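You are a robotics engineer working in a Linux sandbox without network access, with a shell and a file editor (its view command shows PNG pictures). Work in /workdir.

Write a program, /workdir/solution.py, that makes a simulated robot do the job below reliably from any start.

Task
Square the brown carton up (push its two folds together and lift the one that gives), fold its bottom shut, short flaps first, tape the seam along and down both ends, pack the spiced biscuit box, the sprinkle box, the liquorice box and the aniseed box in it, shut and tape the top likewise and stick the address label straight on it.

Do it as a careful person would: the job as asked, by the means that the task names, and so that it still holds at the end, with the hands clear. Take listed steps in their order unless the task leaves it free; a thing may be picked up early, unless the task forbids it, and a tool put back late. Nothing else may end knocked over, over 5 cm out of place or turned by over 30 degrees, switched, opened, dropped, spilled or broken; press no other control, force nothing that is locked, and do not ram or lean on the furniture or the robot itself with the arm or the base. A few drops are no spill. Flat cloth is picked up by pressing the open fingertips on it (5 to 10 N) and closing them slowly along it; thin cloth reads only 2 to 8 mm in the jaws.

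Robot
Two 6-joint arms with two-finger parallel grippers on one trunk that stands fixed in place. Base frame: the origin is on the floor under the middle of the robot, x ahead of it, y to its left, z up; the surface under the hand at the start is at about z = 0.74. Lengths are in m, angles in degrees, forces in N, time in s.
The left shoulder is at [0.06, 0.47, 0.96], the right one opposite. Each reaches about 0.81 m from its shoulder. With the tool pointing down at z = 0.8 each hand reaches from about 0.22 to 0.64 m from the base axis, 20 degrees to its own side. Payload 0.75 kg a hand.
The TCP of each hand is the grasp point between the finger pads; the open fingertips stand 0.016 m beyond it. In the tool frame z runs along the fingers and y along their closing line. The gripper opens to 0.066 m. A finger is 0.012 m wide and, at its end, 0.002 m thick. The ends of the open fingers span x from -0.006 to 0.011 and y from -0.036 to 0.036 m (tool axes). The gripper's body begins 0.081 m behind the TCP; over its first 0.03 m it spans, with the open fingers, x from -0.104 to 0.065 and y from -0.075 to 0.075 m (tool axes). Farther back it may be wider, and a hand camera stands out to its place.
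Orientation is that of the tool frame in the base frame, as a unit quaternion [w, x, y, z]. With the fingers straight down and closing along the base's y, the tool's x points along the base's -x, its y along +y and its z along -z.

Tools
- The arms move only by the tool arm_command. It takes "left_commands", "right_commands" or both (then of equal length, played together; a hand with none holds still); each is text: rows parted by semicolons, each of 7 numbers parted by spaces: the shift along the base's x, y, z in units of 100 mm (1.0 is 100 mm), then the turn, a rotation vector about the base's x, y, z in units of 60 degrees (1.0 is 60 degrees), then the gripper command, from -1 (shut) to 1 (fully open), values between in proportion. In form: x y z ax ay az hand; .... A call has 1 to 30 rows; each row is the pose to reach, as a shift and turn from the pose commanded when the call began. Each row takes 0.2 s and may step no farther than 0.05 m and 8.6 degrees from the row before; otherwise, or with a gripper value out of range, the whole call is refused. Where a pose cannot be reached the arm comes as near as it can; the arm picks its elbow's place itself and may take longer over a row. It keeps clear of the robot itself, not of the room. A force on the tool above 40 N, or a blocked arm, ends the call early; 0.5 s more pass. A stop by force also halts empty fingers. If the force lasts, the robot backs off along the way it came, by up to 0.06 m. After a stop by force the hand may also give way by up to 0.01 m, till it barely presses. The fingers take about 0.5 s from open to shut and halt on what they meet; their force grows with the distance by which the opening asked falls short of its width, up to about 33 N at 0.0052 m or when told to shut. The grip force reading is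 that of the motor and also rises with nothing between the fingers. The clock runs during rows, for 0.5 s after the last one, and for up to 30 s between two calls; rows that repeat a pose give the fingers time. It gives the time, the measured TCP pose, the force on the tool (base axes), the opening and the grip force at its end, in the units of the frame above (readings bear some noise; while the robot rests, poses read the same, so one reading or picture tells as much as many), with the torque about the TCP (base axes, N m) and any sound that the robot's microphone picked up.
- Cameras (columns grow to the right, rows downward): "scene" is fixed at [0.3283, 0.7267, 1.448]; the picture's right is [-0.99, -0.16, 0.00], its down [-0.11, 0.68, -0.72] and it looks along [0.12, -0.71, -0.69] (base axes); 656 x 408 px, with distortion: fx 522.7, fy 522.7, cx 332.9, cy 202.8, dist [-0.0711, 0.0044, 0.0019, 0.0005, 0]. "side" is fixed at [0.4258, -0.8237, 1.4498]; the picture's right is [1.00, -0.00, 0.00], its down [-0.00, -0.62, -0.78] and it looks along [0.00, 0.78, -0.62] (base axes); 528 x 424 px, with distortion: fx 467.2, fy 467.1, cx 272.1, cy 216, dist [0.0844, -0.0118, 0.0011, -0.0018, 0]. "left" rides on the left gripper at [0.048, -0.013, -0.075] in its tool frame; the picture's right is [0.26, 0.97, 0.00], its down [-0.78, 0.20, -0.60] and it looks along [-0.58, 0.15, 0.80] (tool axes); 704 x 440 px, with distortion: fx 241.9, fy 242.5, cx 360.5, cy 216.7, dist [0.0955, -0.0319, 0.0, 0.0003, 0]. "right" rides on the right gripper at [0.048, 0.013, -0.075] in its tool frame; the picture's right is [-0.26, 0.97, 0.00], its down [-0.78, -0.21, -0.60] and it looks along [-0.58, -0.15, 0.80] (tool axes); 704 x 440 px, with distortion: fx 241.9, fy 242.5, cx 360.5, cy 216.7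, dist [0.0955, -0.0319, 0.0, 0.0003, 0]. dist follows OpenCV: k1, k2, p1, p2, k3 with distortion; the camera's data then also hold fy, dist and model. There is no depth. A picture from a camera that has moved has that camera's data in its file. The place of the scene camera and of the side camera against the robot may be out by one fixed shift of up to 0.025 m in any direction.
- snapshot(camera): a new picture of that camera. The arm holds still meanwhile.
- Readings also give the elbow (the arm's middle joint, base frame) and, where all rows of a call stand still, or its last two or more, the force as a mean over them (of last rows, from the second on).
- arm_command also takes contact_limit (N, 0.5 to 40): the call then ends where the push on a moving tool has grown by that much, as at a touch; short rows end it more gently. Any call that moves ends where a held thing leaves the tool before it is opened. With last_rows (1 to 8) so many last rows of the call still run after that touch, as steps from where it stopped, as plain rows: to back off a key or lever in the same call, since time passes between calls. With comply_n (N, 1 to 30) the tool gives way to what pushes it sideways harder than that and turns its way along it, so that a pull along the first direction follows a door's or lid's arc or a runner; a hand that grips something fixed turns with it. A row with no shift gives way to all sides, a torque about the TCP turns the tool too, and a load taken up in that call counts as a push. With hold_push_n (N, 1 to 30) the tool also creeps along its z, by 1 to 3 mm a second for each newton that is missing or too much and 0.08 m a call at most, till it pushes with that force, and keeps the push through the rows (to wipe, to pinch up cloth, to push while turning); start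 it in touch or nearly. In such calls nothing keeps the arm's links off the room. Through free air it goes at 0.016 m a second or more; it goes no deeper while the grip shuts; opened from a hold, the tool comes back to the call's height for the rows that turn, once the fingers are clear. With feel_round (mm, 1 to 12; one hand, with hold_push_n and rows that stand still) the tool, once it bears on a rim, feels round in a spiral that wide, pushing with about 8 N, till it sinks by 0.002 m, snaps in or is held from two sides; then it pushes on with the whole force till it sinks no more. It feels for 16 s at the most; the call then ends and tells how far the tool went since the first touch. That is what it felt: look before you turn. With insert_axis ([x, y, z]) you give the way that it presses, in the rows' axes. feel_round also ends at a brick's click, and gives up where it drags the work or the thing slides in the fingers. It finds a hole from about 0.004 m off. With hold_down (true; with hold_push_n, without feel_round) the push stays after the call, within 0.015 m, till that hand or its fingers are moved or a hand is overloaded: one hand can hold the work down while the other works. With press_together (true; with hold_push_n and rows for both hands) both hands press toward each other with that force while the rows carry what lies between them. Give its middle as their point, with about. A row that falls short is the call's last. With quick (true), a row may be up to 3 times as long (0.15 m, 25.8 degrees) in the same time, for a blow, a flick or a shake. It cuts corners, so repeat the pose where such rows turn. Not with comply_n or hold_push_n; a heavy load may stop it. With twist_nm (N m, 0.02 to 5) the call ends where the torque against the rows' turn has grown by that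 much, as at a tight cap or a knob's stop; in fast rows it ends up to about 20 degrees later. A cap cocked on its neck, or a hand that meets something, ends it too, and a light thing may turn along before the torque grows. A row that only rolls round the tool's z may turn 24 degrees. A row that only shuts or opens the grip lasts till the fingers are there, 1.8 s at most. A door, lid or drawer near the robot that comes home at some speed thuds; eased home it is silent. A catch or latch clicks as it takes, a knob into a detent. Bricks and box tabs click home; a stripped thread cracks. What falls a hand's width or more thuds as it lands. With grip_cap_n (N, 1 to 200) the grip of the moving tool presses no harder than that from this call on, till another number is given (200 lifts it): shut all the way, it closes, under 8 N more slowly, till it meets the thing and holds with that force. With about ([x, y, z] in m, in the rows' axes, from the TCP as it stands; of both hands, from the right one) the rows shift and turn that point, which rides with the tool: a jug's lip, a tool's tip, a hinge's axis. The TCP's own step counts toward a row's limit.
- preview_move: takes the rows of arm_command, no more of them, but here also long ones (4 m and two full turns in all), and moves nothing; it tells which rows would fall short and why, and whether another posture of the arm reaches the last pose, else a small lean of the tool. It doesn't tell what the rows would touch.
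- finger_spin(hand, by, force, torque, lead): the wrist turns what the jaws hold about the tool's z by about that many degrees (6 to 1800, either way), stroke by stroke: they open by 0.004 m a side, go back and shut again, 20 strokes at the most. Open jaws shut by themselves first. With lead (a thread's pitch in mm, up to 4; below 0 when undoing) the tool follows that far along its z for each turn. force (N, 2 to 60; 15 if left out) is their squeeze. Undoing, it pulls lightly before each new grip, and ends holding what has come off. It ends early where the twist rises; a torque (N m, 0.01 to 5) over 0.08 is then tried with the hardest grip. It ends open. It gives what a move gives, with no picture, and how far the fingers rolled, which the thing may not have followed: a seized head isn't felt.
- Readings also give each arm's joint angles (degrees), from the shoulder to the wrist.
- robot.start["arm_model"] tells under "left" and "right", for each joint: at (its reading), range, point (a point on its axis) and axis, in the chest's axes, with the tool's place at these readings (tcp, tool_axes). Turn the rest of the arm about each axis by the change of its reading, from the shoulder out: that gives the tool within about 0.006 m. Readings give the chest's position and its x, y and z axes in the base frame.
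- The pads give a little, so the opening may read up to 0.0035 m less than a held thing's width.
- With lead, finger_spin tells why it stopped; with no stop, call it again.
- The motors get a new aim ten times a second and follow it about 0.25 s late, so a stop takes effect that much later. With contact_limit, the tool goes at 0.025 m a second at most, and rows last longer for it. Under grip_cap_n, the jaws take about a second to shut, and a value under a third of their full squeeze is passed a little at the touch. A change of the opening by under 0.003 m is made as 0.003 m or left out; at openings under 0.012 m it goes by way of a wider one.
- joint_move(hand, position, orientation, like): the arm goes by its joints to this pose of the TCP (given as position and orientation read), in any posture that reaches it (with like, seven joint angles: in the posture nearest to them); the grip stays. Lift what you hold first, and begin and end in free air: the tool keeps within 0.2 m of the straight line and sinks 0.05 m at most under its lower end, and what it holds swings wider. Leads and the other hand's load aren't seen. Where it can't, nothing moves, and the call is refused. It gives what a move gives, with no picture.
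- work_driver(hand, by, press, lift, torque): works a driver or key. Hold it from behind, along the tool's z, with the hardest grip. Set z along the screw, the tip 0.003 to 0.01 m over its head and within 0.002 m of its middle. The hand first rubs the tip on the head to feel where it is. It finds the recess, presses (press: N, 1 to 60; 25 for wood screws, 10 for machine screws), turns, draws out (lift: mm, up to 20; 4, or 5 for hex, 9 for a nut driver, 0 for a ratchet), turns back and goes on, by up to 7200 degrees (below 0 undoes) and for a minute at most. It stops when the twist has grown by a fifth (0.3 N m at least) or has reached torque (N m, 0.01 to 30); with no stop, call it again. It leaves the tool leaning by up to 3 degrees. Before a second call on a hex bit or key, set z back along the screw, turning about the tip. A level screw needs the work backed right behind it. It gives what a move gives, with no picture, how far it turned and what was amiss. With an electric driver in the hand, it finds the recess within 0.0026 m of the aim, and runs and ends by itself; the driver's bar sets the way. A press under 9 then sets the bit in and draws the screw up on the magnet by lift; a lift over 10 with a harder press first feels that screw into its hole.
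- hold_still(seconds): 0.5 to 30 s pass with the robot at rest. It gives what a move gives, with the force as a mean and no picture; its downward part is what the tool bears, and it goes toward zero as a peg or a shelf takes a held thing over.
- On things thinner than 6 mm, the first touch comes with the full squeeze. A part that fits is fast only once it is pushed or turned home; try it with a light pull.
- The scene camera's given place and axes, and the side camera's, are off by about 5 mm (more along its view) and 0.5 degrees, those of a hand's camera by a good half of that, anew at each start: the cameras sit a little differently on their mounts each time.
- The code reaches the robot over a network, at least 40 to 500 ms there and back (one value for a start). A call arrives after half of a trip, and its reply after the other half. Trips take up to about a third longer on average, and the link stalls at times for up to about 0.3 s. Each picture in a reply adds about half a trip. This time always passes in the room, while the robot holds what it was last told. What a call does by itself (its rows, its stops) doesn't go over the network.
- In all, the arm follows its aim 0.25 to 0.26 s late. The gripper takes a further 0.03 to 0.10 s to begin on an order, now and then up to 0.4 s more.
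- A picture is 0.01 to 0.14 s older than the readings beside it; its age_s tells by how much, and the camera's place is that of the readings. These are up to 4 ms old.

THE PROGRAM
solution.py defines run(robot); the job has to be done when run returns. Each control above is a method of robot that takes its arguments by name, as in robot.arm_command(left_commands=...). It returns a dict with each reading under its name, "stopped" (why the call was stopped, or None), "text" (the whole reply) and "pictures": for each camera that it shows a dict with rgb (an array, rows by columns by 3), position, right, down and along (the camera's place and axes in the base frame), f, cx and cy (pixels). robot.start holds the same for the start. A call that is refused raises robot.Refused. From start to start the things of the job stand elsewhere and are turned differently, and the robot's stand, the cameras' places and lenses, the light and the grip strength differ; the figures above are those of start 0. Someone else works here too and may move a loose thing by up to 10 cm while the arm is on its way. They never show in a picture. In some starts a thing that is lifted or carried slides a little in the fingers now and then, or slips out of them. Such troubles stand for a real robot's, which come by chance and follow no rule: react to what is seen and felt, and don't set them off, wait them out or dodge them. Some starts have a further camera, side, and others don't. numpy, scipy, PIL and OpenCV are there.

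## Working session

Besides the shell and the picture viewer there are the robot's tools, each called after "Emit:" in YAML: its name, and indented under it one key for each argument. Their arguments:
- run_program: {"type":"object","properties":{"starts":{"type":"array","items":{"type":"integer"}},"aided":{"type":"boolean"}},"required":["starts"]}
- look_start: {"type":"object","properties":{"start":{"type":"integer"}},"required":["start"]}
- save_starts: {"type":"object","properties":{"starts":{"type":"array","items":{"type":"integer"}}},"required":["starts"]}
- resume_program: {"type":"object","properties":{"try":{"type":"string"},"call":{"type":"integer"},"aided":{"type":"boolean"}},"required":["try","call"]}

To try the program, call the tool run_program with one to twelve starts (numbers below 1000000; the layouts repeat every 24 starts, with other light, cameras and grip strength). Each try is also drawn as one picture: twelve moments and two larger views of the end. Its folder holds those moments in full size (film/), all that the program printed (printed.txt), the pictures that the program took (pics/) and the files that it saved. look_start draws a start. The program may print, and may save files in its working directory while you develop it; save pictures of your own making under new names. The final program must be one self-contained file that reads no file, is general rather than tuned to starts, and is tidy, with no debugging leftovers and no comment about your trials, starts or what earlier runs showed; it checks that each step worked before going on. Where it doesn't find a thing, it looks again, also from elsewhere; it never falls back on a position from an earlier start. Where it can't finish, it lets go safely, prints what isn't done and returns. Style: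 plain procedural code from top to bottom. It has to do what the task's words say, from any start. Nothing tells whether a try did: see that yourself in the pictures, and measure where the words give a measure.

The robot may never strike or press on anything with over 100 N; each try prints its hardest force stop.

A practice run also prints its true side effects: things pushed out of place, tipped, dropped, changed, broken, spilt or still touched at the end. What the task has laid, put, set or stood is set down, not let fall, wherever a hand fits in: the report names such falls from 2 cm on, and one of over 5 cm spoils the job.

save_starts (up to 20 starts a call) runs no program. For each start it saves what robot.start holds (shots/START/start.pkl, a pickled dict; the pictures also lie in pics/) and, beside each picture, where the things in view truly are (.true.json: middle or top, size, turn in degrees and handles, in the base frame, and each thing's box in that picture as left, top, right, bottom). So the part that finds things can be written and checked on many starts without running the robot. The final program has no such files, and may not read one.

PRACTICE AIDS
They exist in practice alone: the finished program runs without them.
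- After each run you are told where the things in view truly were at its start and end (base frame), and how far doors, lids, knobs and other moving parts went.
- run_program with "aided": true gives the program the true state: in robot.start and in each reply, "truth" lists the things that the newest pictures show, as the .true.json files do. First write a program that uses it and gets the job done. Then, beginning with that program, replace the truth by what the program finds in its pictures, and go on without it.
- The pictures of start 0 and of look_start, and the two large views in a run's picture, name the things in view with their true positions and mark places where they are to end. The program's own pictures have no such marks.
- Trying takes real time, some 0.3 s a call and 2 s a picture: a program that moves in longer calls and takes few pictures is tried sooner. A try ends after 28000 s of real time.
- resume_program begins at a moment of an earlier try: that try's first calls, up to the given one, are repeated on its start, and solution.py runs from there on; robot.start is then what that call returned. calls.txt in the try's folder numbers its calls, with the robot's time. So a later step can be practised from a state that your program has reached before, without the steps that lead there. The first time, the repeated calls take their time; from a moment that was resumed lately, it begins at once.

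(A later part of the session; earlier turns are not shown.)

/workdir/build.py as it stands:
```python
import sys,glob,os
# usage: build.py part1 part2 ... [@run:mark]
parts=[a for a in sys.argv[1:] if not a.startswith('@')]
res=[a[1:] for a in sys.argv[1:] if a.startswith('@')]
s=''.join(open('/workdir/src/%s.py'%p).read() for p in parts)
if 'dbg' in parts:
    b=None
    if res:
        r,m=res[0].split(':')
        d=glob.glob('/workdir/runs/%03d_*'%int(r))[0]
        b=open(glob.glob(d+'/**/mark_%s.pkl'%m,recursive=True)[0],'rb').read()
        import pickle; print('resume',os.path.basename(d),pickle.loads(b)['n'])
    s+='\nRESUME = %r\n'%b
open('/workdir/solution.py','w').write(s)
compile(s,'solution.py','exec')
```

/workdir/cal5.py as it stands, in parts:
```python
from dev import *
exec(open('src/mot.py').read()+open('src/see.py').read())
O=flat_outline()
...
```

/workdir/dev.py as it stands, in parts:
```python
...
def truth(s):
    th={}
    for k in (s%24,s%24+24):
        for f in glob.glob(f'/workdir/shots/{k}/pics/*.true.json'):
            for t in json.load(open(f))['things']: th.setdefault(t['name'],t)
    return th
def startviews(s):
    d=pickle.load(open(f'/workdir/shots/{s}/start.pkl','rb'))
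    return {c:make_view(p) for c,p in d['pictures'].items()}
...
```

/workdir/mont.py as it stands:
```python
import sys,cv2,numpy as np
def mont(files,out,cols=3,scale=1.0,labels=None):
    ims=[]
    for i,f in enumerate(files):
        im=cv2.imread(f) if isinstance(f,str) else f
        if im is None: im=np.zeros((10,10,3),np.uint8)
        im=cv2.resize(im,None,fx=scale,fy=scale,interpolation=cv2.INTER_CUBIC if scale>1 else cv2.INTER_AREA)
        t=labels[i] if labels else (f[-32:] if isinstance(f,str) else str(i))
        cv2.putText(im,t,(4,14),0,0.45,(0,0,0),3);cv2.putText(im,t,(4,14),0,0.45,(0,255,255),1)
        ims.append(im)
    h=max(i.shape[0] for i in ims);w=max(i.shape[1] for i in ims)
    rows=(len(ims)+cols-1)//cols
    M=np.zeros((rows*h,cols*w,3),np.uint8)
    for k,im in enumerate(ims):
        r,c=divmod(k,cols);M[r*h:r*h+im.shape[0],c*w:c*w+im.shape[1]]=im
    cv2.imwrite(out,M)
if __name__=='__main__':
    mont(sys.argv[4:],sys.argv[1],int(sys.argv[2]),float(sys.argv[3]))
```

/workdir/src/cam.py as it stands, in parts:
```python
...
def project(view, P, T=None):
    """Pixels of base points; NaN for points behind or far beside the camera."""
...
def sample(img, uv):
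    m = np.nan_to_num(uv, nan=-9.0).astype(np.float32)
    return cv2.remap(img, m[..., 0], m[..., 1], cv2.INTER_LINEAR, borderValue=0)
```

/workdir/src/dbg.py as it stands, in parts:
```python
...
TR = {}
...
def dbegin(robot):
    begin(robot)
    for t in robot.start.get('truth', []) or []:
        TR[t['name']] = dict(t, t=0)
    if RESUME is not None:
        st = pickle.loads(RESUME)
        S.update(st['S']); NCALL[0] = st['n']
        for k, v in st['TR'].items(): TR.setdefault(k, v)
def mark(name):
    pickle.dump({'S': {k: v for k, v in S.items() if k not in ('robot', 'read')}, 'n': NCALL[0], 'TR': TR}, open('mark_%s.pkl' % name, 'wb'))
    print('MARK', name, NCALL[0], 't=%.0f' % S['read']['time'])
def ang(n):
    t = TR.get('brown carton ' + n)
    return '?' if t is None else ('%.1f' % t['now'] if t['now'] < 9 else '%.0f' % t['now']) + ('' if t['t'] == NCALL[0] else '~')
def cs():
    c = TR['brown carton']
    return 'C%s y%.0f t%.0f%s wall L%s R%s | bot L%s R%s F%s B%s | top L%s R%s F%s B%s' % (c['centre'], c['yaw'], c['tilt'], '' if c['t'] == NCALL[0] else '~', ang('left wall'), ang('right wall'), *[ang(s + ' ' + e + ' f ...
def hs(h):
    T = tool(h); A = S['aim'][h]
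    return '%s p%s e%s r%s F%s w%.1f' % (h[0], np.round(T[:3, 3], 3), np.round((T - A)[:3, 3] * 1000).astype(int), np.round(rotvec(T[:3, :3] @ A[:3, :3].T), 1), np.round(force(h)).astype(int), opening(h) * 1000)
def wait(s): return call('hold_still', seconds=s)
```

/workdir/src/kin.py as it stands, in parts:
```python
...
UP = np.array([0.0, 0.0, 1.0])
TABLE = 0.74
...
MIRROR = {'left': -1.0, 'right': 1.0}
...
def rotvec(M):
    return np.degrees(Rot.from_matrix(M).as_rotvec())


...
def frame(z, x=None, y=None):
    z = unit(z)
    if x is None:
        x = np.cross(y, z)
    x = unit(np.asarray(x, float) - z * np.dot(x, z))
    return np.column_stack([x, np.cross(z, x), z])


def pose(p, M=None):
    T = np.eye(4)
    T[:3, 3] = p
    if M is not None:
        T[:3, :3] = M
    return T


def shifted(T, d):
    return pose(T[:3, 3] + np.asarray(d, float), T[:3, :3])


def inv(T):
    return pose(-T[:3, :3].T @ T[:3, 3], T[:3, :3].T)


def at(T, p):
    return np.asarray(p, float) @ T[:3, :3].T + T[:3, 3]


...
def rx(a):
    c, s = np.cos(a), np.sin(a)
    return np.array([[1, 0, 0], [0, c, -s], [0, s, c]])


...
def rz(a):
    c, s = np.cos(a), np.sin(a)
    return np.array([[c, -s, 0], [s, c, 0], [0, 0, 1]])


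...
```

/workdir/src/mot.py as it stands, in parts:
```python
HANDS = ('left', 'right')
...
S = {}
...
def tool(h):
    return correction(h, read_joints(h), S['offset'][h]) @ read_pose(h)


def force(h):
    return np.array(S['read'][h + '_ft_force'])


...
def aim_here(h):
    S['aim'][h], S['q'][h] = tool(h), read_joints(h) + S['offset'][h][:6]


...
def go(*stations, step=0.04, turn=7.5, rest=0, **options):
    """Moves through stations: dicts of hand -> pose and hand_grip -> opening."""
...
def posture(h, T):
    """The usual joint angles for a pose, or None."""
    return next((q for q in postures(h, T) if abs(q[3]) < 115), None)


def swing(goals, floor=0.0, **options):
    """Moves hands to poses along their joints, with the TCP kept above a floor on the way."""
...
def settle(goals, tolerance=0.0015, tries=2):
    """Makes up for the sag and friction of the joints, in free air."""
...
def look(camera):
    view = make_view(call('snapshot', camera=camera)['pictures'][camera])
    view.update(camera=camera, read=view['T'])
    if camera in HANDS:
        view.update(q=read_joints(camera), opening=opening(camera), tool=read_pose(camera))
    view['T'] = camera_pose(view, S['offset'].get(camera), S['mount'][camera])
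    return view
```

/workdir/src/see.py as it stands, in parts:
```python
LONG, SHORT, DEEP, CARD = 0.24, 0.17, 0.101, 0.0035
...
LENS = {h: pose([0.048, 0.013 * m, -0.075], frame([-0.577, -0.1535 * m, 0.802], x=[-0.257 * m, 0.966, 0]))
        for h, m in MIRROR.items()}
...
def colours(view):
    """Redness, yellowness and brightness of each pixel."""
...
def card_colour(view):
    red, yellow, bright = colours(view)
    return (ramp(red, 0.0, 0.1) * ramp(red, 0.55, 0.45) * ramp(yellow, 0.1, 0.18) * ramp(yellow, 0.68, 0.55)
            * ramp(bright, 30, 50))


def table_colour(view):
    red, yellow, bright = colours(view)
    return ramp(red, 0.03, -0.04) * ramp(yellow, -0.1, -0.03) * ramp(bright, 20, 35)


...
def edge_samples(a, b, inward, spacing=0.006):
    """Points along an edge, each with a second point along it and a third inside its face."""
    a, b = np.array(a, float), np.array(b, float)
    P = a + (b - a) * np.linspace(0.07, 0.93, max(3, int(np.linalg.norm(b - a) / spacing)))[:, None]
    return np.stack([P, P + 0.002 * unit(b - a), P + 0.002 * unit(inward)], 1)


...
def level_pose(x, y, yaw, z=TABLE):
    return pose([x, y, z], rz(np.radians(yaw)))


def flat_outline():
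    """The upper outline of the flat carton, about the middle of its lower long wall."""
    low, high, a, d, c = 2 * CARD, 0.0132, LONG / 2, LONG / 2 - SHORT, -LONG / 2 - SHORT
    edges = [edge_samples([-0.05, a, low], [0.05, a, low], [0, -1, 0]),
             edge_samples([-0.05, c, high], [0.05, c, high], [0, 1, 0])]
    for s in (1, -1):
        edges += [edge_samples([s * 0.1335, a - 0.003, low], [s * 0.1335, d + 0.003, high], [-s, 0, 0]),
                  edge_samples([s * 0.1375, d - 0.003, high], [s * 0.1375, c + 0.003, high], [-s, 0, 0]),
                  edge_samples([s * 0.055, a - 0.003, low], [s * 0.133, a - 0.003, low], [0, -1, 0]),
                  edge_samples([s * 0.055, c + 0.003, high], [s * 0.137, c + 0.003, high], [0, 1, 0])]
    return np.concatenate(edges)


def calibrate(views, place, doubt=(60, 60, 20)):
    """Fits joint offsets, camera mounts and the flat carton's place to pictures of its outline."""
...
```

```bash
cd /workdir; python3 - <<'E'
s=open('src/see.py').read()
s=s.replace("edge_samples([-0.05, a, low], [0.05, a, low], [0, -1, 0])","edge_samples([-0.05, a + 0.0005, low], [0.05, a + 0.0005, low], [0, -1, 0])")
s=s.replace("edge_samples([-0.05, c, high], [0.05, c, high], [0, 1, 0])","edge_samples([-0.05, c - 0.0005, high], [0.05, c - 0.0005, high], [0, 1, 0])")
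s=s.replace("0.1335","0.134").replace("0.1375","0.1372")
s+='''

CELL = 0.004
MAP_X, MAP_Y = np.meshgrid(np.arange(0.1, 0.9, CELL), np.arange(-0.76, 0.72, CELL))


def from_above(view, field, z):
    """A field of a picture laid out on a level over the table; 0 where it isn't seen."""
    colours(view)
    return sample(field * view['clear'], project(view, np.stack([MAP_X, MAP_Y, np.full(MAP_X.shape, z)], -1)))


def best_place(score, shape, reach, yaws):
    """Where a shape (a function of x and y) fits a map best: (fit, x, y, yaw)."""
    n = int(reach / CELL)
    X, Y = np.meshgrid(np.arange(-n, n + 1) * CELL, np.arange(-n, n + 1) * CELL)
    best = (-9.0,)
    for yaw in yaws:
        c, s = np.cos(np.radians(yaw)), np.sin(np.radians(yaw))
        kernel = shape(c * X + s * Y, c * Y - s * X).astype(np.float32)
        fit = cv2.filter2D(score, -1, kernel / np.abs(kernel).sum(), borderType=cv2.BORDER_CONSTANT)
        k = fit.argmax()
        best = max(best, (fit.flat[k], MAP_X.flat[k], MAP_Y.flat[k], yaw))
    return best


def rectangle(length, width, rim):
    def shape(x, y):
        outside = np.maximum(np.abs(x) - length / 2, np.abs(y) - width / 2)
        return (outside < 0) - 1.0 * ((outside >= 0) & (outside < rim))
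    return shape


def find_flat_carton(views):
    score = sum(from_above(v, card_colour(v) - table_colour(v), TABLE + 0.01) for v in views)
    fit, x, y, yaw = best_place(np.clip(score, -1, 1), rectangle(0.272, LONG + SHORT, 0.04), 0.31, range(-45, 46, 3))
    return (*at(level_pose(x, y, yaw), [0, SHORT / 2, 0])[:2], yaw) if fit > 0.4 else None


DOWN = frame(-UP, x=[-1, 0, 0])


def survey_poses(h, target, count):
    """Poses on a hand's own side whose camera sees the target, as unlike in their joints as may be."""
    found = []
    for x in (0.28, 0.38, 0.47):
        for out in (0.17, 0.26):
            for z in (0.93, 1.04):
                place = np.array([x, target[1] - MIRROR[h] * out, z])
                for roll in range(0, 360, 30):
                    for dip in (0, 20):
                        sight = frame(target - place - [0, 0, 0.05], x=rz(np.radians(roll))[:, 0]) @ rx(np.radians(-dip))
                        T = pose(place, sight @ LENS[h][:3, :3].T)
                        q = posture(h, T)
                        if q is not None and 15 < q[4] < 112 and abs(q[3]) < 80 and abs(q[5]) < 120 and T[2, 2] < -0.35:
                            found.append((q, T))
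    Q = np.array([q for q, _ in found]) * [1.5, 1, 1, 1, 1, 0.6]
    chosen = [int(np.abs(Q - Q.mean(0)).sum(1).argmin())]
    while len(chosen) < count:
        chosen.append(int(np.linalg.norm(Q[:, None] - Q[chosen], axis=2).min(1).argmax()))
    return [found[k][1] for k in sorted(chosen, key=lambda k: -Q[k, 5])]
'''
open('src/see.py','w').write(s)
E
cat > src/start.py <<'E'


REST = {h: pose([0.33, -0.3 * m, 1.03], frame([0, 0.15 * m, -1], x=[-0.3, -m, 0])) for h, m in MIRROR.items()}


def survey():
    """Finds the flat carton and calibrates arms and cameras on it."""
    swing(REST, floor=0.95, rest=1)
    views = [look(camera) for camera in S['mount']]
    place = find_flat_carton(views)
    middle = at(level_pose(*place), [0, -SHORT / 2, 0])
    for left, right in zip(*[survey_poses(h, middle, 7) for h in HANDS]):
        swing({'left': left, 'right': right}, floor=0.92, rest=1)
        views += [look(h) for h in HANDS]
    if TR:
        c = TR['brown carton']
        C, S['offset'], S['mount'], agree = calibrate(views, (*c['centre'][:2], c['yaw'] + 90), (0.4, 0.4, 0.3))
    else:
        C, S['offset'], S['mount'], agree = calibrate(views, place)
    print(np.round(place, 3), agree, {h: o.round(1) for h, o in S['offset'].items()})
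    for h in HANDS:
        aim_here(h)
    swing(REST, floor=0.92)
    S['C'] = C
E
cat > src/e1.py <<'E'

def run(robot):
    dbegin(robot)
    survey()
    mark('cal')
E
python3 - <<'E'
import os;os.chdir('/workdir')
from dev import *
exec(open('src/mot.py').read()+open('src/see.py').read())
S['offset']={h:np.zeros(9) for h in HANDS}
import time
for s in range(24):
    V=startviews(s)
    for c,v in V.items(): v.update(camera=c,opening=0.066)
    c=truth(s)['brown carton'];t=time.time()
    p=find_flat_carton([V['scene'],V['left'],V['right']])
    mid=at(level_pose(*c['centre'][:2],c['yaw']+90),[0,-SHORT/2,0])
    Q=[np.array([posture(h,T) for T in survey_poses(h,mid,7)]) for h in HANDS]
    print(s,p and (np.array(p)-[*c['centre'][:2],c['yaw']+90]).round(3),'%.1f'%(time.time()-t),[q.std(0).round().astype(int).tolist() for q in Q])
E
python3 build.py kin cam mot see dbg start e1
```

```text
0 [ 0.005 -0.007  1.   ] 0.2 [[18, 20, 33, 46, 31, 77], [24, 26, 30, 37, 22, 99]]
1 [-0.007 -0.006  0.   ] 0.2 [[19, 22, 38, 53, 30, 59], [31, 23, 32, 48, 22, 77]]
2 [-0.004 -0.006 -3.   ] 0.2 [[15, 22, 40, 50, 29, 73], [33, 29, 33, 42, 21, 84]]
3 [-0.008 -0.003  1.   ] 0.2 [[12, 22, 39, 45, 30, 72], [29, 28, 35, 44, 28, 87]]
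4 [-0.005  0.003  0.   ] 0.2 [[16, 29, 46, 43, 34, 70], [22, 24, 34, 43, 21, 86]]
5 [ 0.002 -0.013 -2.   ] 0.2 [[18, 21, 36, 44, 29, 88], [26, 30, 33, 38, 22, 83]]
6 [-0.001 -0.012 -1.   ] 0.2 [[15, 27, 43, 37, 34, 85], [17, 28, 39, 36, 27, 93]]
7 [ 0.001  0.001 -1.   ] 0.2 [[16, 23, 38, 50, 31, 74], [36, 23, 25, 43, 20, 85]]
8 [0.01  0.017 2.   ] 0.2 [[17, 26, 44, 48, 27, 84], [24, 22, 31, 43, 22, 89]]
9 [-0.004 -0.004  0.   ] 0.2 [[17, 26, 36, 42, 28, 81], [17, 26, 36, 42, 28, 81]]
10 [0.008 0.    0.   ] 0.2 [[17, 26, 36, 42, 28, 81], [17, 26, 36, 42, 28, 81]]
11 [-0.003  0.006  0.   ] 0.2 [[20, 22, 34, 48, 29, 88], [16, 30, 44, 41, 34, 69]]
12 [ 0.022 -0.019  0.   ] 0.2 [[13, 25, 39, 47, 29, 81], [21, 24, 36, 34, 26, 95]]
13 [ 0.023 -0.022 -1.   ] 0.2 [[16, 23, 38, 49, 24, 72], [32, 29, 33, 41, 21, 85]]
14 [ 0.014 -0.003 -5.   ] 0.2 [[17, 31, 47, 43, 35, 64], [20, 22, 36, 48, 26, 84]]
15 [0.009 0.005 2.   ] 0.2 [[20, 27, 37, 50, 34, 81], [23, 25, 32, 42, 23, 84]]
16 [-0.009 -0.001  0.   ] 0.2 [[15, 27, 38, 39, 27, 89], [16, 26, 41, 49, 33, 75]]
17 [ 0.014 -0.009 -1.   ] 0.2 [[18, 25, 37, 54, 31, 78], [33, 20, 26, 46, 19, 83]]
18 [0.018 0.014 3.   ] 0.2 [[19, 28, 42, 45, 28, 68], [23, 32, 38, 43, 28, 80]]
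19 [-0.011  0.005 -3.   ] 0.2 [[18, 27, 40, 51, 28, 68], [34, 28, 33, 48, 19, 79]]
20 [-0.003 -0.008 -1.   ] 0.2 [[13, 20, 34, 43, 24, 77], [29, 27, 34, 36, 26, 89]]
21 [-0.014 -0.001  0.   ] 0.2 [[15, 29, 45, 41, 33, 82], [21, 22, 35, 34, 23, 95]]
22 [ 0.    -0.012  0.   ] 0.2 [[17, 26, 36, 42, 28, 81], [17, 26, 36, 42, 28, 81]]
23 [-0.007  0.011 -1.   ] 0.2 [[18, 19, 33, 49, 29, 76], [26, 29, 34, 42, 27, 96]]
```

Emit:
run_program:
  starts: [18]
  aided: true

```text
start 18: the program ran to its end; ended at 44 s after 27 calls; force stops 0; side effects: none; picture: runs/019_start18/film.png
truly, at the start (base frame, m): brown carton middle [0.45, 0.035, 0.742], turned -90.0 degrees; spiced biscuit box middle [0.371, 0.256, 0.76], turned 163.0 degrees; brown carton inside top [0.405, 0.035, 0.828], turned -90.0 degrees; sprinkle box middle [0.468, 0.392, 0.76], turned 17.0 degrees; liquorice box middle [0.609, 0.355, 0.755], turned 0.0 degrees; aniseed box middle [0.637, 0.107, 0.756], turned -41.0 degrees; address label middle [0.665, -0.32, 0.815], turned -90.0 degrees; brown carton front bottom flap middle [0.356, 0.035, 0.742], turned to 0.0 degrees (shut 90.0, open 0.0); brown carton back bottom flap middle [0.356, -0.135, 0.752], turned to 0.0 degrees (shut 90.0, open 0.0); brown carton left bottom flap middle [0.36, 0.07, 0.749], turned to 0.0 degrees (shut 90.0, open 0.0); brown carton right bottom flap middle [0.36, -0.17, 0.745], turned to -0.0 degrees (shut 90.0, open 0.0); brown carton back wall middle [0.45, -0.135, 0.752], turned to 178.0 degrees (shut 90.0, open 0.0); brown carton left wall middle [0.45, 0.07, 0.749], turned to 2.0 degrees (shut 90.0, open 0.0); brown carton right wall middle [0.45, -0.17, 0.745], turned to 2.0 degrees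 (shut 90.0, open 0.0); brown carton left top flap middle [0.54, 0.07, 0.749], turned to 0.0 degrees (shut 90.0, open 0.0); brown carton front top flap middle [0.544, 0.035, 0.742], turned to 0.0 degrees (shut 90.0, open 0.0)
truly, at the end (base frame, m): brown carton middle [0.45, 0.035, 0.742], turned -90.0 degrees; spiced biscuit box middle [0.371, 0.256, 0.76], turned 163.0 degrees; brown carton inside top [0.405, 0.035, 0.828], turned -90.0 degrees; sprinkle box middle [0.468, 0.392, 0.76], turned 17.0 degrees; liquorice box middle [0.609, 0.355, 0.755], turned 0.0 degrees; aniseed box middle [0.637, 0.107, 0.756], turned -41.0 degrees; address label middle [0.665, -0.32, 0.815], turned -90.0 degrees; brown carton right bottom flap middle [0.36, -0.17, 0.745], turned to -0.0 degrees (shut 90.0, open 0.0); blue tape gun middle [0.459, -0.393, 0.769], turned -10.0 degrees; brown carton back bottom flap middle [0.356, -0.135, 0.752], turned to 0.0 degrees (shut 90.0, open 0.0); brown carton right wall middle [0.45, -0.17, 0.745], turned to 2.0 degrees (shut 90.0, open 0.0); brown carton back wall middle [0.45, -0.135, 0.752], turned to 178.0 degrees (shut 90.0, open 0.0); brown carton left bottom flap middle [0.36, 0.07, 0.749], turned to 0.0 degrees (shut 90.0, open 0.0); brown carton right top flap middle [0.54, -0.17, 0.745], turned to -0.0 degrees (shut 90.0, open 0.0); brown carton left wall middle [0.45, 0.07, 0.749], turned to 2.0 degrees (shut 90.0, open 0.0); brown carton back top flap middle [0.544, -0.135, 0.752], turned to 0.0 degrees (shut 90.0, open 0.0)
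truly, parts that move: brown carton front bottom flap turns from 90 (shut) to 0 (open) degrees: 0 at the start, 0 to 0 on the way, 0 at the end; brown carton back bottom flap turns from 90 (shut) to 0 (open) degrees: 0 at the start, 0 to 0 on the way, 0 at the end; brown carton left bottom flap turns from 90 (shut) to 0 (open) degrees: 0 at the start, 0 to 0 on the way, 0 at the end; brown carton right bottom flap turns from 90 (shut) to 0 (open) degrees: -0 at the start, -0 to -0 on the way, -0 at the end; brown carton back wall turns from 90 (shut) to 0 (open) degrees: 178 at the start, 178 to 178 on the way, 178 at the end; brown carton left wall turns from 90 (shut) to 0 (open) degrees: 2 at the start, 2 to 2 on the way, 2 at the end; brown carton right wall turns from 90 (shut) to 0 (open) degrees: 2 at the start, 2 to 2 on the way, 2 at the end; brown carton left top flap turns from 90 (shut) to 0 (open) degrees: 0 at the start, 0 to 0 on the way, 0 at the end
[ 0.46   0.045 -3.   ] [198, 157, 139, 181, 178, 155, 154, 165, 125, 164, 108, 117, 132, 134, 160, 155, 130, 156] {'left': array([-1. , -0.2, -0.1,  3. ,  0.7,  1.5,  1.8,  2.4,  0.5]), 'right': array([ -0.9,   0.5,  -0.8,   3. ,  -2.2,  -0.7, -10.1,  -3.6,  -0. ])}
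MARK cal 27 t=44
```

```bash
cd /workdir; cat > src/e1.py <<'E'

def run(robot):
    dbegin(robot)
    C=S['C']
    ML=frame([0,0,-1],x=[-1,0,0])
    def MR(a): return frame([np.sin(np.radians(a)),0,-np.cos(np.radians(a))],x=[0,-1,0])
    def tl(p): return C@pose(np.array(p)-ML@[0.0025,0,0.016],ML)
    def tr(p,a=38):
        M=MR(a); s=np.sign(-M[2,1])
        return C@pose(np.array(p)-M@[0.0025,s*0.033,0.016],M)
    swing({'left':tl([0.03,0.05,0.1]),'right':tr([-0.145,-0.2,0.1])});go({'left_grip':0})
    g={'left':tl([0.03,0.05,0.02]),'right':tr([-0.143,-0.2,0.0085])}
    go(g,step=0.01);settle(g)
    go({'left':tl([0.03,0.05,0.0])},step=0.01);print(hs('left'))
    go({'right':tr([-0.128,-0.2,0.0085])},step=0.003);print(hs('right'),cs())
    look('right')
    for a in (5,10,20,30):
        r=0.074
        go({'right':tr([-0.052-r*np.cos(np.radians(a)),-0.2,0.0085+r*np.sin(np.radians(a))],38)},step=0.004);print(a,force('right'),ang('back bottom flap'),ang('right bottom flap'),ang('left wall'),TR['brown carton']['tilt'])
    look('scene');look('right')
    mark('flap')
    go({'right':shifted(S['aim']['right'],[-0.03,0,0.0])},step=0.01);print(cs())
    wait(2);print(cs());wait(10);print(cs())
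    look('scene');look('right')
E
python3 build.py kin cam mot see dbg start e1 @19:cal
```

```text
resume 019_start18 27
```

Emit:
resume_program:
  try: "019_start18"
  call: 27
  aided: true

```text
start 18: the program ran to its end; ended at 79 s after 19 calls; force stops 0; side effects: parcel left is still touched; picture: runs/020_start18/film.png
truly, at the start (base frame, m): brown carton middle [0.45, 0.035, 0.742], turned -90.0 degrees; spiced biscuit box middle [0.371, 0.256, 0.76], turned 163.0 degrees; brown carton inside top [0.405, 0.035, 0.828], turned -90.0 degrees; sprinkle box middle [0.468, 0.392, 0.76], turned 17.0 degrees; liquorice box middle [0.609, 0.355, 0.755], turned 0.0 degrees; aniseed box middle [0.637, 0.107, 0.756], turned -41.0 degrees; address label middle [0.665, -0.32, 0.815], turned -90.0 degrees; brown carton front bottom flap middle [0.356, 0.035, 0.742], turned to 0.0 degrees (shut 90.0, open 0.0); brown carton back bottom flap middle [0.356, -0.135, 0.752], turned to 0.0 degrees (shut 90.0, open 0.0); brown carton left bottom flap middle [0.36, 0.07, 0.749], turned to 0.0 degrees (shut 90.0, open 0.0); brown carton right bottom flap middle [0.36, -0.17, 0.745], turned to -0.0 degrees (shut 90.0, open 0.0); brown carton back wall middle [0.45, -0.135, 0.752], turned to 178.0 degrees (shut 90.0, open 0.0); brown carton left wall middle [0.45, 0.07, 0.749], turned to 2.0 degrees (shut 90.0, open 0.0); brown carton right wall middle [0.45, -0.17, 0.745], turned to 2.0 degrees (shut 90.0, open 0.0); brown carton left top flap middle [0.54, 0.07, 0.749], turned to 0.0 degrees (shut 90.0, open 0.0); brown carton front top flap middle [0.544, 0.035, 0.742], turned to 0.0 degrees (shut 90.0, open 0.0)
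truly, at the end (base frame, m): brown carton middle [0.454, 0.033, 0.742], turned -89.0 degrees; spiced biscuit box middle [0.371, 0.256, 0.76], turned 163.0 degrees; brown carton inside top [0.409, 0.032, 0.828], turned -89.0 degrees; sprinkle box middle [0.468, 0.392, 0.76], turned 17.0 degrees; liquorice box middle [0.609, 0.355, 0.755], turned 0.0 degrees; aniseed box middle [0.637, 0.107, 0.756], turned -41.0 degrees; address label middle [0.665, -0.32, 0.815], turned -90.0 degrees; brown carton left wall middle [0.453, 0.068, 0.749], turned to 2.0 degrees (shut 90.0, open 0.0); brown carton left top flap middle [0.543, 0.07, 0.749], turned to 0.0 degrees (shut 90.0, open 0.0); brown carton front top flap middle [0.548, 0.035, 0.742], turned to 0.0 degrees (shut 90.0, open 0.0); brown carton back bottom flap middle [0.364, -0.139, 0.752], turned to -0.6 degrees (shut 90.0, open 0.0); brown carton right bottom flap middle [0.369, -0.174, 0.745], turned to -0.1 degrees (shut 90.0, open 0.0); brown carton left bottom flap middle [0.363, 0.066, 0.749], turned to 0.0 degrees (shut 90.0, open 0.0); brown carton front bottom flap middle [0.36, 0.03, 0.742], turned to 0.0 degrees (shut 90.0, open 0.0); brown carton back wall middle [0.458, -0.137, 0.752], turned to 178.0 degrees (shut 90.0, open 0.0); brown carton back top flap middle [0.552, -0.135, 0.752], turned to 0.0 degrees (shut 90.0, open 0.0)
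truly, parts that move: brown carton front bottom flap turns from 90 (shut) to 0 (open) degrees: 0 at the start, 0 to 0 on the way, 0 at the end; brown carton back bottom flap turns from 90 (shut) to 0 (open) degrees: 0 at the start, -5.6 to 0.4 on the way, -0.6 at the end; brown carton left bottom flap turns from 90 (shut) to 0 (open) degrees: 0 at the start, 0 to 0 on the way, 0 at the end; brown carton right bottom flap turns from 90 (shut) to 0 (open) degrees: -0 at the start, -0.1 to -0 on the way, -0.1 at the end; brown carton back wall turns from 90 (shut) to 0 (open) degrees: 178 at the start, 178 to 178 on the way, 178 at the end; brown carton left wall turns from 90 (shut) to 0 (open) degrees: 2 at the start, 2 to 2 on the way, 2 at the end; brown carton right wall turns from 90 (shut) to 0 (open) degrees: 2 at the start, 2 to 2 on the way, 2 at the end; brown carton left top flap turns from 90 (shut) to 0 (open) degrees: 0 at the start, 0 to 0 on the way, 0 at the end
l p[0.484 0.084 0.767] e[ 1 -1 11] r[-0.2 -0.4  0.3] F[ 1 -2 16] w0.0
r p[ 0.335 -0.161  0.781] e[-4  1 -1] r[-0.1  0.2  0.3] F[-3 -3  2] w65.9 C[0.452, 0.034, 0.742] y-89 t0 wall L2.0 R2.0 | bot L0.0 R-0.1 F0.0 B0.4 | top L0.0 R-0.0~ F0.0 B0.0~
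5 [-2.3  0.2 -3.9] -1.9 -0.1 2.0 0
10 [-2.   0.4 -5.8] -5.6 -0.1 2.0 0
20 [-0.6 -1.  -3.2] -0.6 -0.1 2.0 0
30 [-0.9 -1.  -4.3] -0.6 -0.1 2.0 0
MARK flap 41 t=62
C[0.454, 0.033, 0.742] y-89 t0 wall L2.0 R2.0~ | bot L0.0 R-0.1 F0.0 B-0.6 | top L0.0 R-0.0~ F0.0 B0.0
C[0.454, 0.033, 0.742] y-89 t0 wall L2.0 R2.0~ | bot L0.0 R-0.1 F0.0 B-0.6 | top L0.0 R-0.0~ F0.0 B0.0
C[0.454, 0.033, 0.742] y-89 t0 wall L2.0 R2.0~ | bot L0.0 R-0.1 F0.0 B-0.6 | top L0.0 R-0.0~ F0.0 B0.0
```

```bash
cd /workdir; cat > src/e1.py <<'E'

TIP=np.array([0.0025,0,0.016])
def tip(h): return at(tool(h),TIP)
def run(robot):
    dbegin(robot)
    C=S['C']; a=np.radians(30)
    M={'left':frame([0,-np.sin(a),-np.cos(a)],x=[-1,0,0]),'right':frame([0,np.sin(a),-np.cos(a)],x=[-1,0,0])}
    def tp(h,p): return C@pose(np.array(p)-M[h]@TIP,M[h])
    y0={'left':0.12,'right':-0.29};sg={'left':-1,'right':1}
    swing({h:tp(h,[0,y0[h]-sg[h]*0.01,0.1]) for h in HANDS});go({'left_grip':0,'right_grip':0})
    g={h:tp(h,[0,y0[h]-sg[h]*0.008,0.003]) for h in HANDS}
    go(g,step=0.015);settle(g);mark('pre')
    def show(n): print(n,*['%s %s F%s r%s'%(h[0],(at(inv(C),tip(h))*1000).round(1),force(h).round().astype(int),rotvec(tool(h)[:3,:3]@(C[:3,:3]@M[h]).T).round(1)) for h in HANDS],'w',ang('left wall'),TR['brown carton']['tilt'],TR['brown carton']['centre'][2])
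    show(0)
    zt={'left':0.002,'right':0.004}
    for k in range(14):
        if k>=4: zt['right']+=0.002
        st={}
        for h in HANDS:
            e=zt[h]-at(inv(C),tip(h))[2]; ex=-at(inv(C),tip(h))[0]
            st[h]=shifted(S['aim'][h],C[:3,:3]@[0.5*ex,sg[h]*0.004,np.clip(e*0.7,-0.003,0.003)])
        ok=go(st,rest=1);show(k)
        if not ok: break
    look('scene');look('left');look('right')
E
python3 build.py kin cam mot see dbg start e1 @19:cal
```

```text
resume 019_start18 27
```

Emit:
resume_program:
  try: "019_start18"
  call: 27
  aided: true

```text
start 18: the program ran to its end; ended at 62 s after 14 calls; force stops 2, the hardest at 45 N; side effects: parcel is still touched; parcel back is still touched; parcel gun is still touched; picture: runs/021_start18/film.png
truly, at the start (base frame, m): brown carton middle [0.45, 0.035, 0.742], turned -90.0 degrees; spiced biscuit box middle [0.371, 0.256, 0.76], turned 163.0 degrees; brown carton inside top [0.405, 0.035, 0.828], turned -90.0 degrees; sprinkle box middle [0.468, 0.392, 0.76], turned 17.0 degrees; liquorice box middle [0.609, 0.355, 0.755], turned 0.0 degrees; aniseed box middle [0.637, 0.107, 0.756], turned -41.0 degrees; address label middle [0.665, -0.32, 0.815], turned -90.0 degrees; brown carton front bottom flap middle [0.356, 0.035, 0.742], turned to 0.0 degrees (shut 90.0, open 0.0); brown carton back bottom flap middle [0.356, -0.135, 0.752], turned to 0.0 degrees (shut 90.0, open 0.0); brown carton left bottom flap middle [0.36, 0.07, 0.749], turned to 0.0 degrees (shut 90.0, open 0.0); brown carton right bottom flap middle [0.36, -0.17, 0.745], turned to -0.0 degrees (shut 90.0, open 0.0); brown carton back wall middle [0.45, -0.135, 0.752], turned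 to 178.0 degrees (shut 90.0, open 0.0); brown carton left wall middle [0.45, 0.07, 0.749], turned to 2.0 degrees (shut 90.0, open 0.0); brown carton right wall middle [0.45, -0.17, 0.745], turned to 2.0 degrees (shut 90.0, open 0.0); brown carton left top flap middle [0.54, 0.07, 0.749], turned to 0.0 degrees (shut 90.0, open 0.0); brown carton front top flap middle [0.544, 0.035, 0.742], turned to 0.0 degrees (shut 90.0, open 0.0)
truly, at the end (base frame, m): brown carton middle [0.454, 0.034, 0.742], turned -91.0 degrees; spiced biscuit box middle [0.369, 0.257, 0.76], turned 163.0 degrees; brown carton inside top [0.41, 0.035, 0.828], turned -91.0 degrees; sprinkle box middle [0.468, 0.392, 0.76], turned 17.0 degrees; liquorice box middle [0.609, 0.355, 0.755], turned 0.0 degrees; aniseed box middle [0.638, 0.107, 0.756], turned -41.0 degrees; address label middle [0.665, -0.32, 0.815], turned -90.0 degrees; brown carton right wall middle [0.451, -0.171, 0.745], turned to 2.0 degrees (shut 90.0, open 0.0); brown carton left wall middle [0.455, 0.069, 0.749], turned to 2.0 degrees (shut 90.0, open 0.0); brown carton back wall middle [0.451, -0.136, 0.752], turned to 178.0 degrees (shut 90.0, open 0.0); brown carton left top flap middle [0.545, 0.067, 0.749], turned to 0.0 degrees (shut 90.0, open 0.0); brown carton left bottom flap middle [0.365, 0.071, 0.749], turned to 0.0 degrees (shut 90.0, open 0.0); blue tape gun middle [0.458, -0.391, 0.77], turned -11.0 degrees; brown carton right bottom flap middle [0.361, -0.169, 0.745], turned to -0.0 degrees (shut 90.0, open 0.0); brown carton back top flap middle [0.545, -0.138, 0.752], turned to 0.0 degrees (shut 90.0, open 0.0); brown carton front top flap middle [0.548, 0.032, 0.742], turned to 0.0 degrees (shut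 90.0, open 0.0)
truly, parts that move: brown carton front bottom flap turns from 90 (shut) to 0 (open) degrees: 0 at the start, 0 to 0 on the way, 0 at the end; brown carton back bottom flap turns from 90 (shut) to 0 (open) degrees: 0 at the start, 0 to 0 on the way, 0 at the end; brown carton left bottom flap turns from 90 (shut) to 0 (open) degrees: 0 at the start, 0 to 0 on the way, 0 at the end; brown carton right bottom flap turns from 90 (shut) to 0 (open) degrees: -0 at the start, -0 to -0 on the way, -0 at the end; brown carton back wall turns from 90 (shut) to 0 (open) degrees: 178 at the start, 178 to 178 on the way, 178 at the end; brown carton left wall turns from 90 (shut) to 0 (open) degrees: 2 at the start, 2 to 2 on the way, 2 at the end; brown carton right wall turns from 90 (shut) to 0 (open) degrees: 2 at the start, 2 to 2 on the way, 2 at the end; brown carton left top flap turns from 90 (shut) to 0 (open) degrees: 0 at the start, 0 to 0 on the way, 0 at the end
  STOP 30 stopped in row 7 (right hand): the force on the tool passed its limit at 40 N (the readings are from after the stop); the commanded pose is now the measured one
MARK pre 32 t=53
0 l [  2.2 127.5   7.4] F[ 3 -1 -1] r[-0.7 -0.4  0.4] r [   7.9 -292.7   14.6] F[-2  0 20] r[ 0.9 -2.6 -0.4] w 2.0 0 0.742
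0 l [ -0.8 123.1   6.7] F[-4  2  1] r[-0.2 -0.5  0.3] r [   8.6 -289.    14. ] F[ 1  1 20] r[ 0.8 -3.7 -0.2] w 2.0 0 0.742
1 l [  1.5 120.3   6.4] F[-6  5  4] r[-0.2 -0.7  0.5] r [   9.2 -288.2   13.6] F[ 7  0 21] r[ 0.9 -4.6  0.1] w 2.0 0 0.743
2 l [  3.1 119.9   5.7] F[-8 11 11] r[-0.3 -0.8  0.5] r [   9.7 -288.5   13.7] F[ 6 -4 26] r[ 0.9 -5.1 -0.3] w 2.0 0 0.742
3 l [  4.7 119.7   4.7] F[-9 14 13] r[-0.3 -0.7  1.1] r [  10.1 -288.8   14. ] F[ 5 -6 32] r[ 1.1 -5.7 -0.8] w 2.0 0 0.742
4 l [  6.1 119.5   4.1] F[-9 16 16] r[-0.3 -1.   1.5] r [   9.8 -289.1   14.3] F[  6 -10  35] r[ 1.3 -6.  -1.7] w 2.0 0 0.742
  STOP 38 stopped in row 2 (right hand): the force on the tool passed its limit at 45 N (the readings are from after the stop); the commanded pose is now the measured one
5 l [  8.2 119.5   4.6] F[1 0 3] r[-0.5 -1.2  1.9] r [   9.2 -287.5   14.6] F[-2  0  4] r[ 1.6 -6.4 -1.7] w 2.0 0 0.742
```

```bash
cd /workdir; cat > src/e1.py <<'E'

TIP=np.array([0.0025,0,0.016])
def trial(name,M,tipp,grip,lift=0.002):
    c=TR['brown carton'];C=level_pose(*c['centre'][:2],c['yaw']+90)
    def tp(h,p): return C@pose(np.array(p)-M[h]@tipp[h],M[h])
    def tip(h): return at(inv(C),at(tool(h),tipp[h]))
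    y0={'left':0.12,'right':-0.29};sg={'left':-1,'right':1}
    swing({h:tp(h,[0,y0[h]-sg[h]*0.01,0.1]) for h in HANDS});go({'left_grip':grip,'right_grip':grip})
    g={h:tp(h,[0,y0[h]-sg[h]*0.008,0.002]) for h in HANDS}
    go(g,step=0.015);settle(g)
    def show(n): print(n,*['%s %s F%s r%s'%(h[0],(tip(h)*1000).round().astype(int),force(h).round().astype(int),rotvec(tool(h)[:3,:3]@(C[:3,:3]@M[h]).T).round().astype(int)) for h in HANDS],'w',ang('left wall'),TR['brown carton']['tilt'],TR['brown carton']['centre'][2])
    print(name)
    zt={'left':0.001,'right':0.002}
    for k in range(22):
        if k>=5: zt['right']=min(zt['right']+lift,0.02)
        st={}
        for h in HANDS:
            t=tip(h);A=S['aim'][h]
            R=cv2.Rodrigues(np.radians(rotvec(C[:3,:3]@M[h]@tool(h)[:3,:3].T))*0.7)[0]
            p=at(A,tipp[h])+C[:3,:3]@[-0.5*t[0],sg[h]*0.003,np.clip((zt[h]-t[2])*0.7,-0.003,0.003)]
            st[h]=pose(p-R@A[:3,:3]@tipp[h],R@A[:3,:3])
        ok=go(st,rest=1)
        w=TR['brown carton left wall']['now']
        if k%3==2 or not ok or w>2.3: show(k)
        if not ok or w>10 or abs(tip('right')[1]+0.29)>0.03 or max(np.linalg.norm(force(h)) for h in HANDS)>36: break
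    show('end')
    if w>10: mark('open');return True
    go({h:tp(h,[0,y0[h]-sg[h]*0.01,0.004]) for h in HANDS},step=0.01)
    go({h:tp(h,[0,y0[h]-sg[h]*0.01,0.1]) for h in HANDS})
def run(robot):
    dbegin(robot)
    def Z(h,a): return [0,MIRROR[h]*np.sin(np.radians(a)),-np.cos(np.radians(a))]
    if trial('backs 17',{h:frame(Z(h,17),x=[-1,0,0]) for h in HANDS},{h:TIP for h in HANDS},0): return
    if trial('sides 0',{h:frame(Z(h,0),x=[0,-MIRROR[h],0]) for h in HANDS},{h:np.array([-0.004,0,0.016]) for h in HANDS},0.066): return
    if trial('sides 15',{h:frame(Z(h,15),x=[0,-MIRROR[h],0]) for h in HANDS},{h:np.array([-0.004,0,0.0185]) for h in HANDS},0.066): return
E
python3 build.py kin cam mot see dbg start e1 @19:cal
```

```text
resume 019_start18 27
```

Emit:
resume_program:
  try: "019_start18"
  call: 27
  aided: true

```text
start 18: the program ran to its end; ended at 152 s after 82 calls; force stops 0; side effects: none; picture: runs/022_start18/film.png
truly, at the start (base frame, m): brown carton middle [0.45, 0.035, 0.742], turned -90.0 degrees; spiced biscuit box middle [0.371, 0.256, 0.76], turned 163.0 degrees; brown carton inside top [0.405, 0.035, 0.828], turned -90.0 degrees; sprinkle box middle [0.468, 0.392, 0.76], turned 17.0 degrees; liquorice box middle [0.609, 0.355, 0.755], turned 0.0 degrees; aniseed box middle [0.637, 0.107, 0.756], turned -41.0 degrees; address label middle [0.665, -0.32, 0.815], turned -90.0 degrees; brown carton front bottom flap middle [0.356, 0.035, 0.742], turned to 0.0 degrees (shut 90.0, open 0.0); brown carton back bottom flap middle [0.356, -0.135, 0.752], turned to 0.0 degrees (shut 90.0, open 0.0); brown carton left bottom flap middle [0.36, 0.07, 0.749], turned to 0.0 degrees (shut 90.0, open 0.0); brown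 carton right bottom flap middle [0.36, -0.17, 0.745], turned to -0.0 degrees (shut 90.0, open 0.0); brown carton back wall middle [0.45, -0.135, 0.752], turned to 178.0 degrees (shut 90.0, open 0.0); brown carton left wall middle [0.45, 0.07, 0.749], turned to 2.0 degrees (shut 90.0, open 0.0); brown carton right wall middle [0.45, -0.17, 0.745], turned to 2.0 degrees (shut 90.0, open 0.0); brown carton left top flap middle [0.54, 0.07, 0.749], turned to 0.0 degrees (shut 90.0, open 0.0); brown carton front top flap middle [0.544, 0.035, 0.742], turned to 0.0 degrees (shut 90.0, open 0.0)
truly, at the end (base frame, m): brown carton middle [0.453, 0.033, 0.742], turned -89.0 degrees; spiced biscuit box middle [0.371, 0.256, 0.76], turned 163.0 degrees; brown carton inside top [0.409, 0.032, 0.828], turned -89.0 degrees; sprinkle box middle [0.468, 0.392, 0.76], turned 17.0 degrees; liquorice box middle [0.609, 0.355, 0.755], turned 0.0 degrees; aniseed box middle [0.642, 0.106, 0.756], turned -41.0 degrees; address label middle [0.665, -0.32, 0.815], turned -90.0 degrees; brown carton left wall middle [0.452, 0.068, 0.749], turned to 2.0 degrees (shut 90.0, open 0.0); blue tape gun middle [0.459, -0.393, 0.769], turned -10.0 degrees; brown carton right wall middle [0.457, -0.172, 0.745], turned to 2.0 degrees (shut 90.0, open 0.0); brown carton left top flap middle [0.542, 0.07, 0.749], turned to 0.1 degrees (shut 90.0, open 0.0); brown carton back wall middle [0.456, -0.137, 0.752], turned to 178.0 degrees (shut 90.0, open 0.0); brown carton right top flap middle [0.547, -0.171, 0.745], turned to -0.0 degrees (shut 90.0, open 0.0); brown carton left bottom flap middle [0.363, 0.066, 0.749], turned to 0.1 degrees (shut 90.0, open 0.0); brown carton right bottom flap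 middle [0.367, -0.174, 0.745], turned to -0.0 degrees (shut 90.0, open 0.0); brown carton back top flap middle [0.55, -0.135, 0.751], turned to 0.2 degrees (shut 90.0, open 0.0)
truly, parts that move: brown carton front bottom flap turns from 90 (shut) to 0 (open) degrees: 0 at the start, 0 to 0 on the way, 0 at the end; brown carton back bottom flap turns from 90 (shut) to 0 (open) degrees: 0 at the start, 0 to 0.2 on the way, 0.2 at the end; brown carton left bottom flap turns from 90 (shut) to 0 (open) degrees: 0 at the start, 0 to 0.1 on the way, 0.1 at the end; brown carton right bottom flap turns from 90 (shut) to 0 (open) degrees: -0 at the start, -0 to -0 on the way, -0 at the end; brown carton back wall turns from 90 (shut) to 0 (open) degrees: 178 at the start, 171.1 to 178 on the way, 178 at the end; brown carton left wall turns from 90 (shut) to 0 (open) degrees: 2 at the start, 2 to 8.9 on the way, 2 at the end; brown carton right wall turns from 90 (shut) to 0 (open) degrees: 2 at the start, 2 to 8.9 on the way, 2 at the end; brown carton left top flap turns from 90 (shut) to 0 (open) degrees: 0 at the start, 0 to 0.1 on the way, 0.1 at the end
 1 -18  -3] r[0 0 0] w 2.0 2 0.747
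17 l [  7 118   1] F[ 2 22 15] r[0 0 1] r [   4 -295   21] F[  2 -22  -1] r[0 0 0] w 2.0 3 0.747
18 l [  7 118   2] F[ 5 22 15] r[0 0 0] r [   4 -294   21] F[  0 -24   2] r[0 0 0] w 8.5 0 0.742
  STOP 52 stopped in row 2 (left hand): the arm was blocked (hand on something outside); the commanded pose is now the measured one
19 l [  7 119   2] F[-2  1  1] r[0 0 0] r [   4 -294   21] F[ 0 -1 -1] r[0 0 0] w 5.0 1 0.745
end l [  7 119   2] F[-2  1  1] r[0 0 0] r [   4 -294   21] F[ 0 -1 -1] r[0 0 0] w 5.0 1 0.745
sides 0
2 l [  1 123   2] F[-7  6  6] r[0 0 0] r [   0 -292    2] F[-4 -3  2] r[0 0 0] w 2.0 0 0.742
5 l [  2 122   1] F[-9 12  9] r[0 0 0] r [   0 -290    2] F[-6 -9  1] r[0 0 0] w 2.0 0 0.742
8 l [  3 122   1] F[-7 14 13] r[0 0 1] r [   2 -291    4] F[ 2 -7 -4] r[0 0 0] w 2.0 0 0.743
11 l [  4 122   1] F[-11  18  14] r[0 0 1] r [   2 -291   11] F[  2 -13  -4] r[0 0 0] w 2.0 1 0.745
14 l [  4 122   1] F[-2 16 16] r[0 0 0] r [   0 -290   17] F[ -2 -15  -3] r[0 0 0] w 2.0 2 0.747
17 l [  4 122   1] F[-12  28  19] r[0 0 0] r [   3 -291   19] F[ -3 -20  -2] r[0 0 0] w 2.0 2 0.747
20 l [  5 122   1] F[-3 22 20] r[0 0 1] r [   1 -291   20] F[ -5 -24  -2] r[0 0 0] w 2.0 2 0.747
end l [  5 122   1] F[-5 25 20] r[0 0 1] r [   1 -290   20] F[ -8 -28   0] r[0 0 0] w 2.0 3 0.748
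sides 15
2 l [  2 125   3] F[-10   8  13] r[0 0 1] r [   1 -289    2] F[-2 -2  0] r[0 0 0] w 2.0 0 0.742
5 l [  5 120   2] F[-3  8 13] r[0 0 0] r [   0 -287    3] F[-6 -6  3] r[0 0 0] w 2.0 0 0.742
8 l [  6 119   2] F[-2 11 16] r[0 0 0] r [   3 -288    5] F[ 6 -6 -2] r[0 0 0] w 2.0 0 0.743
11 l [  6 118   2] F[ 0 14 20] r[0 0 0] r [   1 -288   10] F[  1 -12  -2] r[0 0 0] w 2.0 1 0.744
12 l [  6 118   2] F[-1 18 21] r[0 0 0] r [   1 -288   12] F[  2 -12  -4] r[0 0 0] w 5.8 0 0.742
13 l [  6 118   2] F[ 3 17 23] r[0 0 0] r [   1 -288   16] F[  0 -14  -4] r[0 0 0] w 7.0 0 0.742
14 l [  6 117   2] F[ 3 17 24] r[0 0 1] r [   4 -288   20] F[  3 -16  -2] r[ 0 -1  0] w 8.3 0 0.742
15 l [  6 117   2] F[-3 23 25] r[0 0 1] r [   4 -288   20] F[  3 -16  -3] r[ 0 -1  0] w 8.3 0 0.742
16 l [  6 117   2] F[-1 22 26] r[0 0 1] r [   2 -288   20] F[ -3 -18   0] r[0 0 0] w 8.5 0 0.742
17 l [  6 117   2] F[ 0 23 26] r[0 0 1] r [   2 -288   21] F[ -5 -21   1] r[0 0 0] w 8.9 0 0.742
18 l [  6 117   2] F[-4 26 26] r[0 0 1] r [   3 -288   21] F[ -2 -23   4] r[0 0 0] w 8.8 0 0.742
end l [  6 117   2] F[-4 26 26] r[0 0 1] r [   3 -288   21] F[ -2 -23   4] r[0 0 0] w 8.8 0 0.742
```

```bash
cd /workdir; cat > src/e1.py <<'E'

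def Z(h,a): return [0,MIRROR[h]*np.sin(np.radians(a)),-np.cos(np.radians(a))]
def aimcam(h,place,target,right):
    return pose(place,frame(np.array(target)-place,x=right))@inv(LENS[h])
def run(robot):
    dbegin(robot)
    C=S['C'];tipp=np.array([-0.004,0,0.016])
    def tp(h,p,a=15):
        M=frame(Z(h,a),x=[0,-MIRROR[h],0]);return C@pose(np.array(p)-M@tipp,M)
    g=TR['blue tape gun'];G=level_pose(*g['centre'][:2],g['yaw'])
    for pl,tg,r in (([0.03,-0.02,0.26],[0.03,0,0.03],[1,0,0]),([0.11,-0.17,0.14],[0.1,-0.02,0.03],[1,0,0]),([-0.02,-0.17,0.16],[0.0,-0.02,0.03],[1,0,0]),([0.1,-0.04,0.21],[0.12,-0.02,0.03],[1,0,0])):
        T=G@aimcam('right',np.array(pl),tg,r)
        T=G@pose(np.array(pl),frame(np.array(tg)-pl,x=r)@rx(np.radians(-18)))@inv(LENS['right'])
        print(T[:3,3],posture('right',T))
        if posture('right',T) is not None and T[2,3]>0.82: swing({'right':T},floor=0.88,rest=1);look('right')
    y0={'left':0.12,'right':-0.29};sg={'left':-1,'right':1}
    swing({h:tp(h,[0,y0[h]-sg[h]*0.01,0.1]) for h in HANDS},floor=0.9)
    g={h:tp(h,[0,y0[h]-sg[h]*0.008,0.004]) for h in HANDS}
    go(g,step=0.015);settle(g)
    def show(n): print(n,*['%s %s F%s'%(h[0],(at(inv(C),at(tool(h),tipp))*1000).round().astype(int),force(h).round().astype(int)) for h in HANDS],'w',ang('left wall'),TR['brown carton']['tilt'],TR['brown carton']['centre'])
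    go({'left':tp('left',[0,0.125,0.0])},step=0.003);show('down')
    go({'left':tp('left',[0,0.105,0.0]),'right':tp('right',[0,-0.27,0.003])},step=0.003);show('push')
    for th,ex in ((5,0.025),(10,0.025),(20,0.02),(30,0.012),(40,0.008),(50,0.006)):
        t=np.radians(th)
        go({'right':tp('right',[0,-0.12-0.17*np.cos(t)+ex,0.17*np.sin(t)-0.004])},step=0.006);show(th)
    mark('half')
    look('scene');look('side')
    go({'right':shifted(S['aim']['right'],[0,-0.07,0])},step=0.01);show('rel');wait(3);show('rel')
E
python3 build.py kin cam mot see dbg start e1 @19:cal
```

```text
resume 019_start18 27
```

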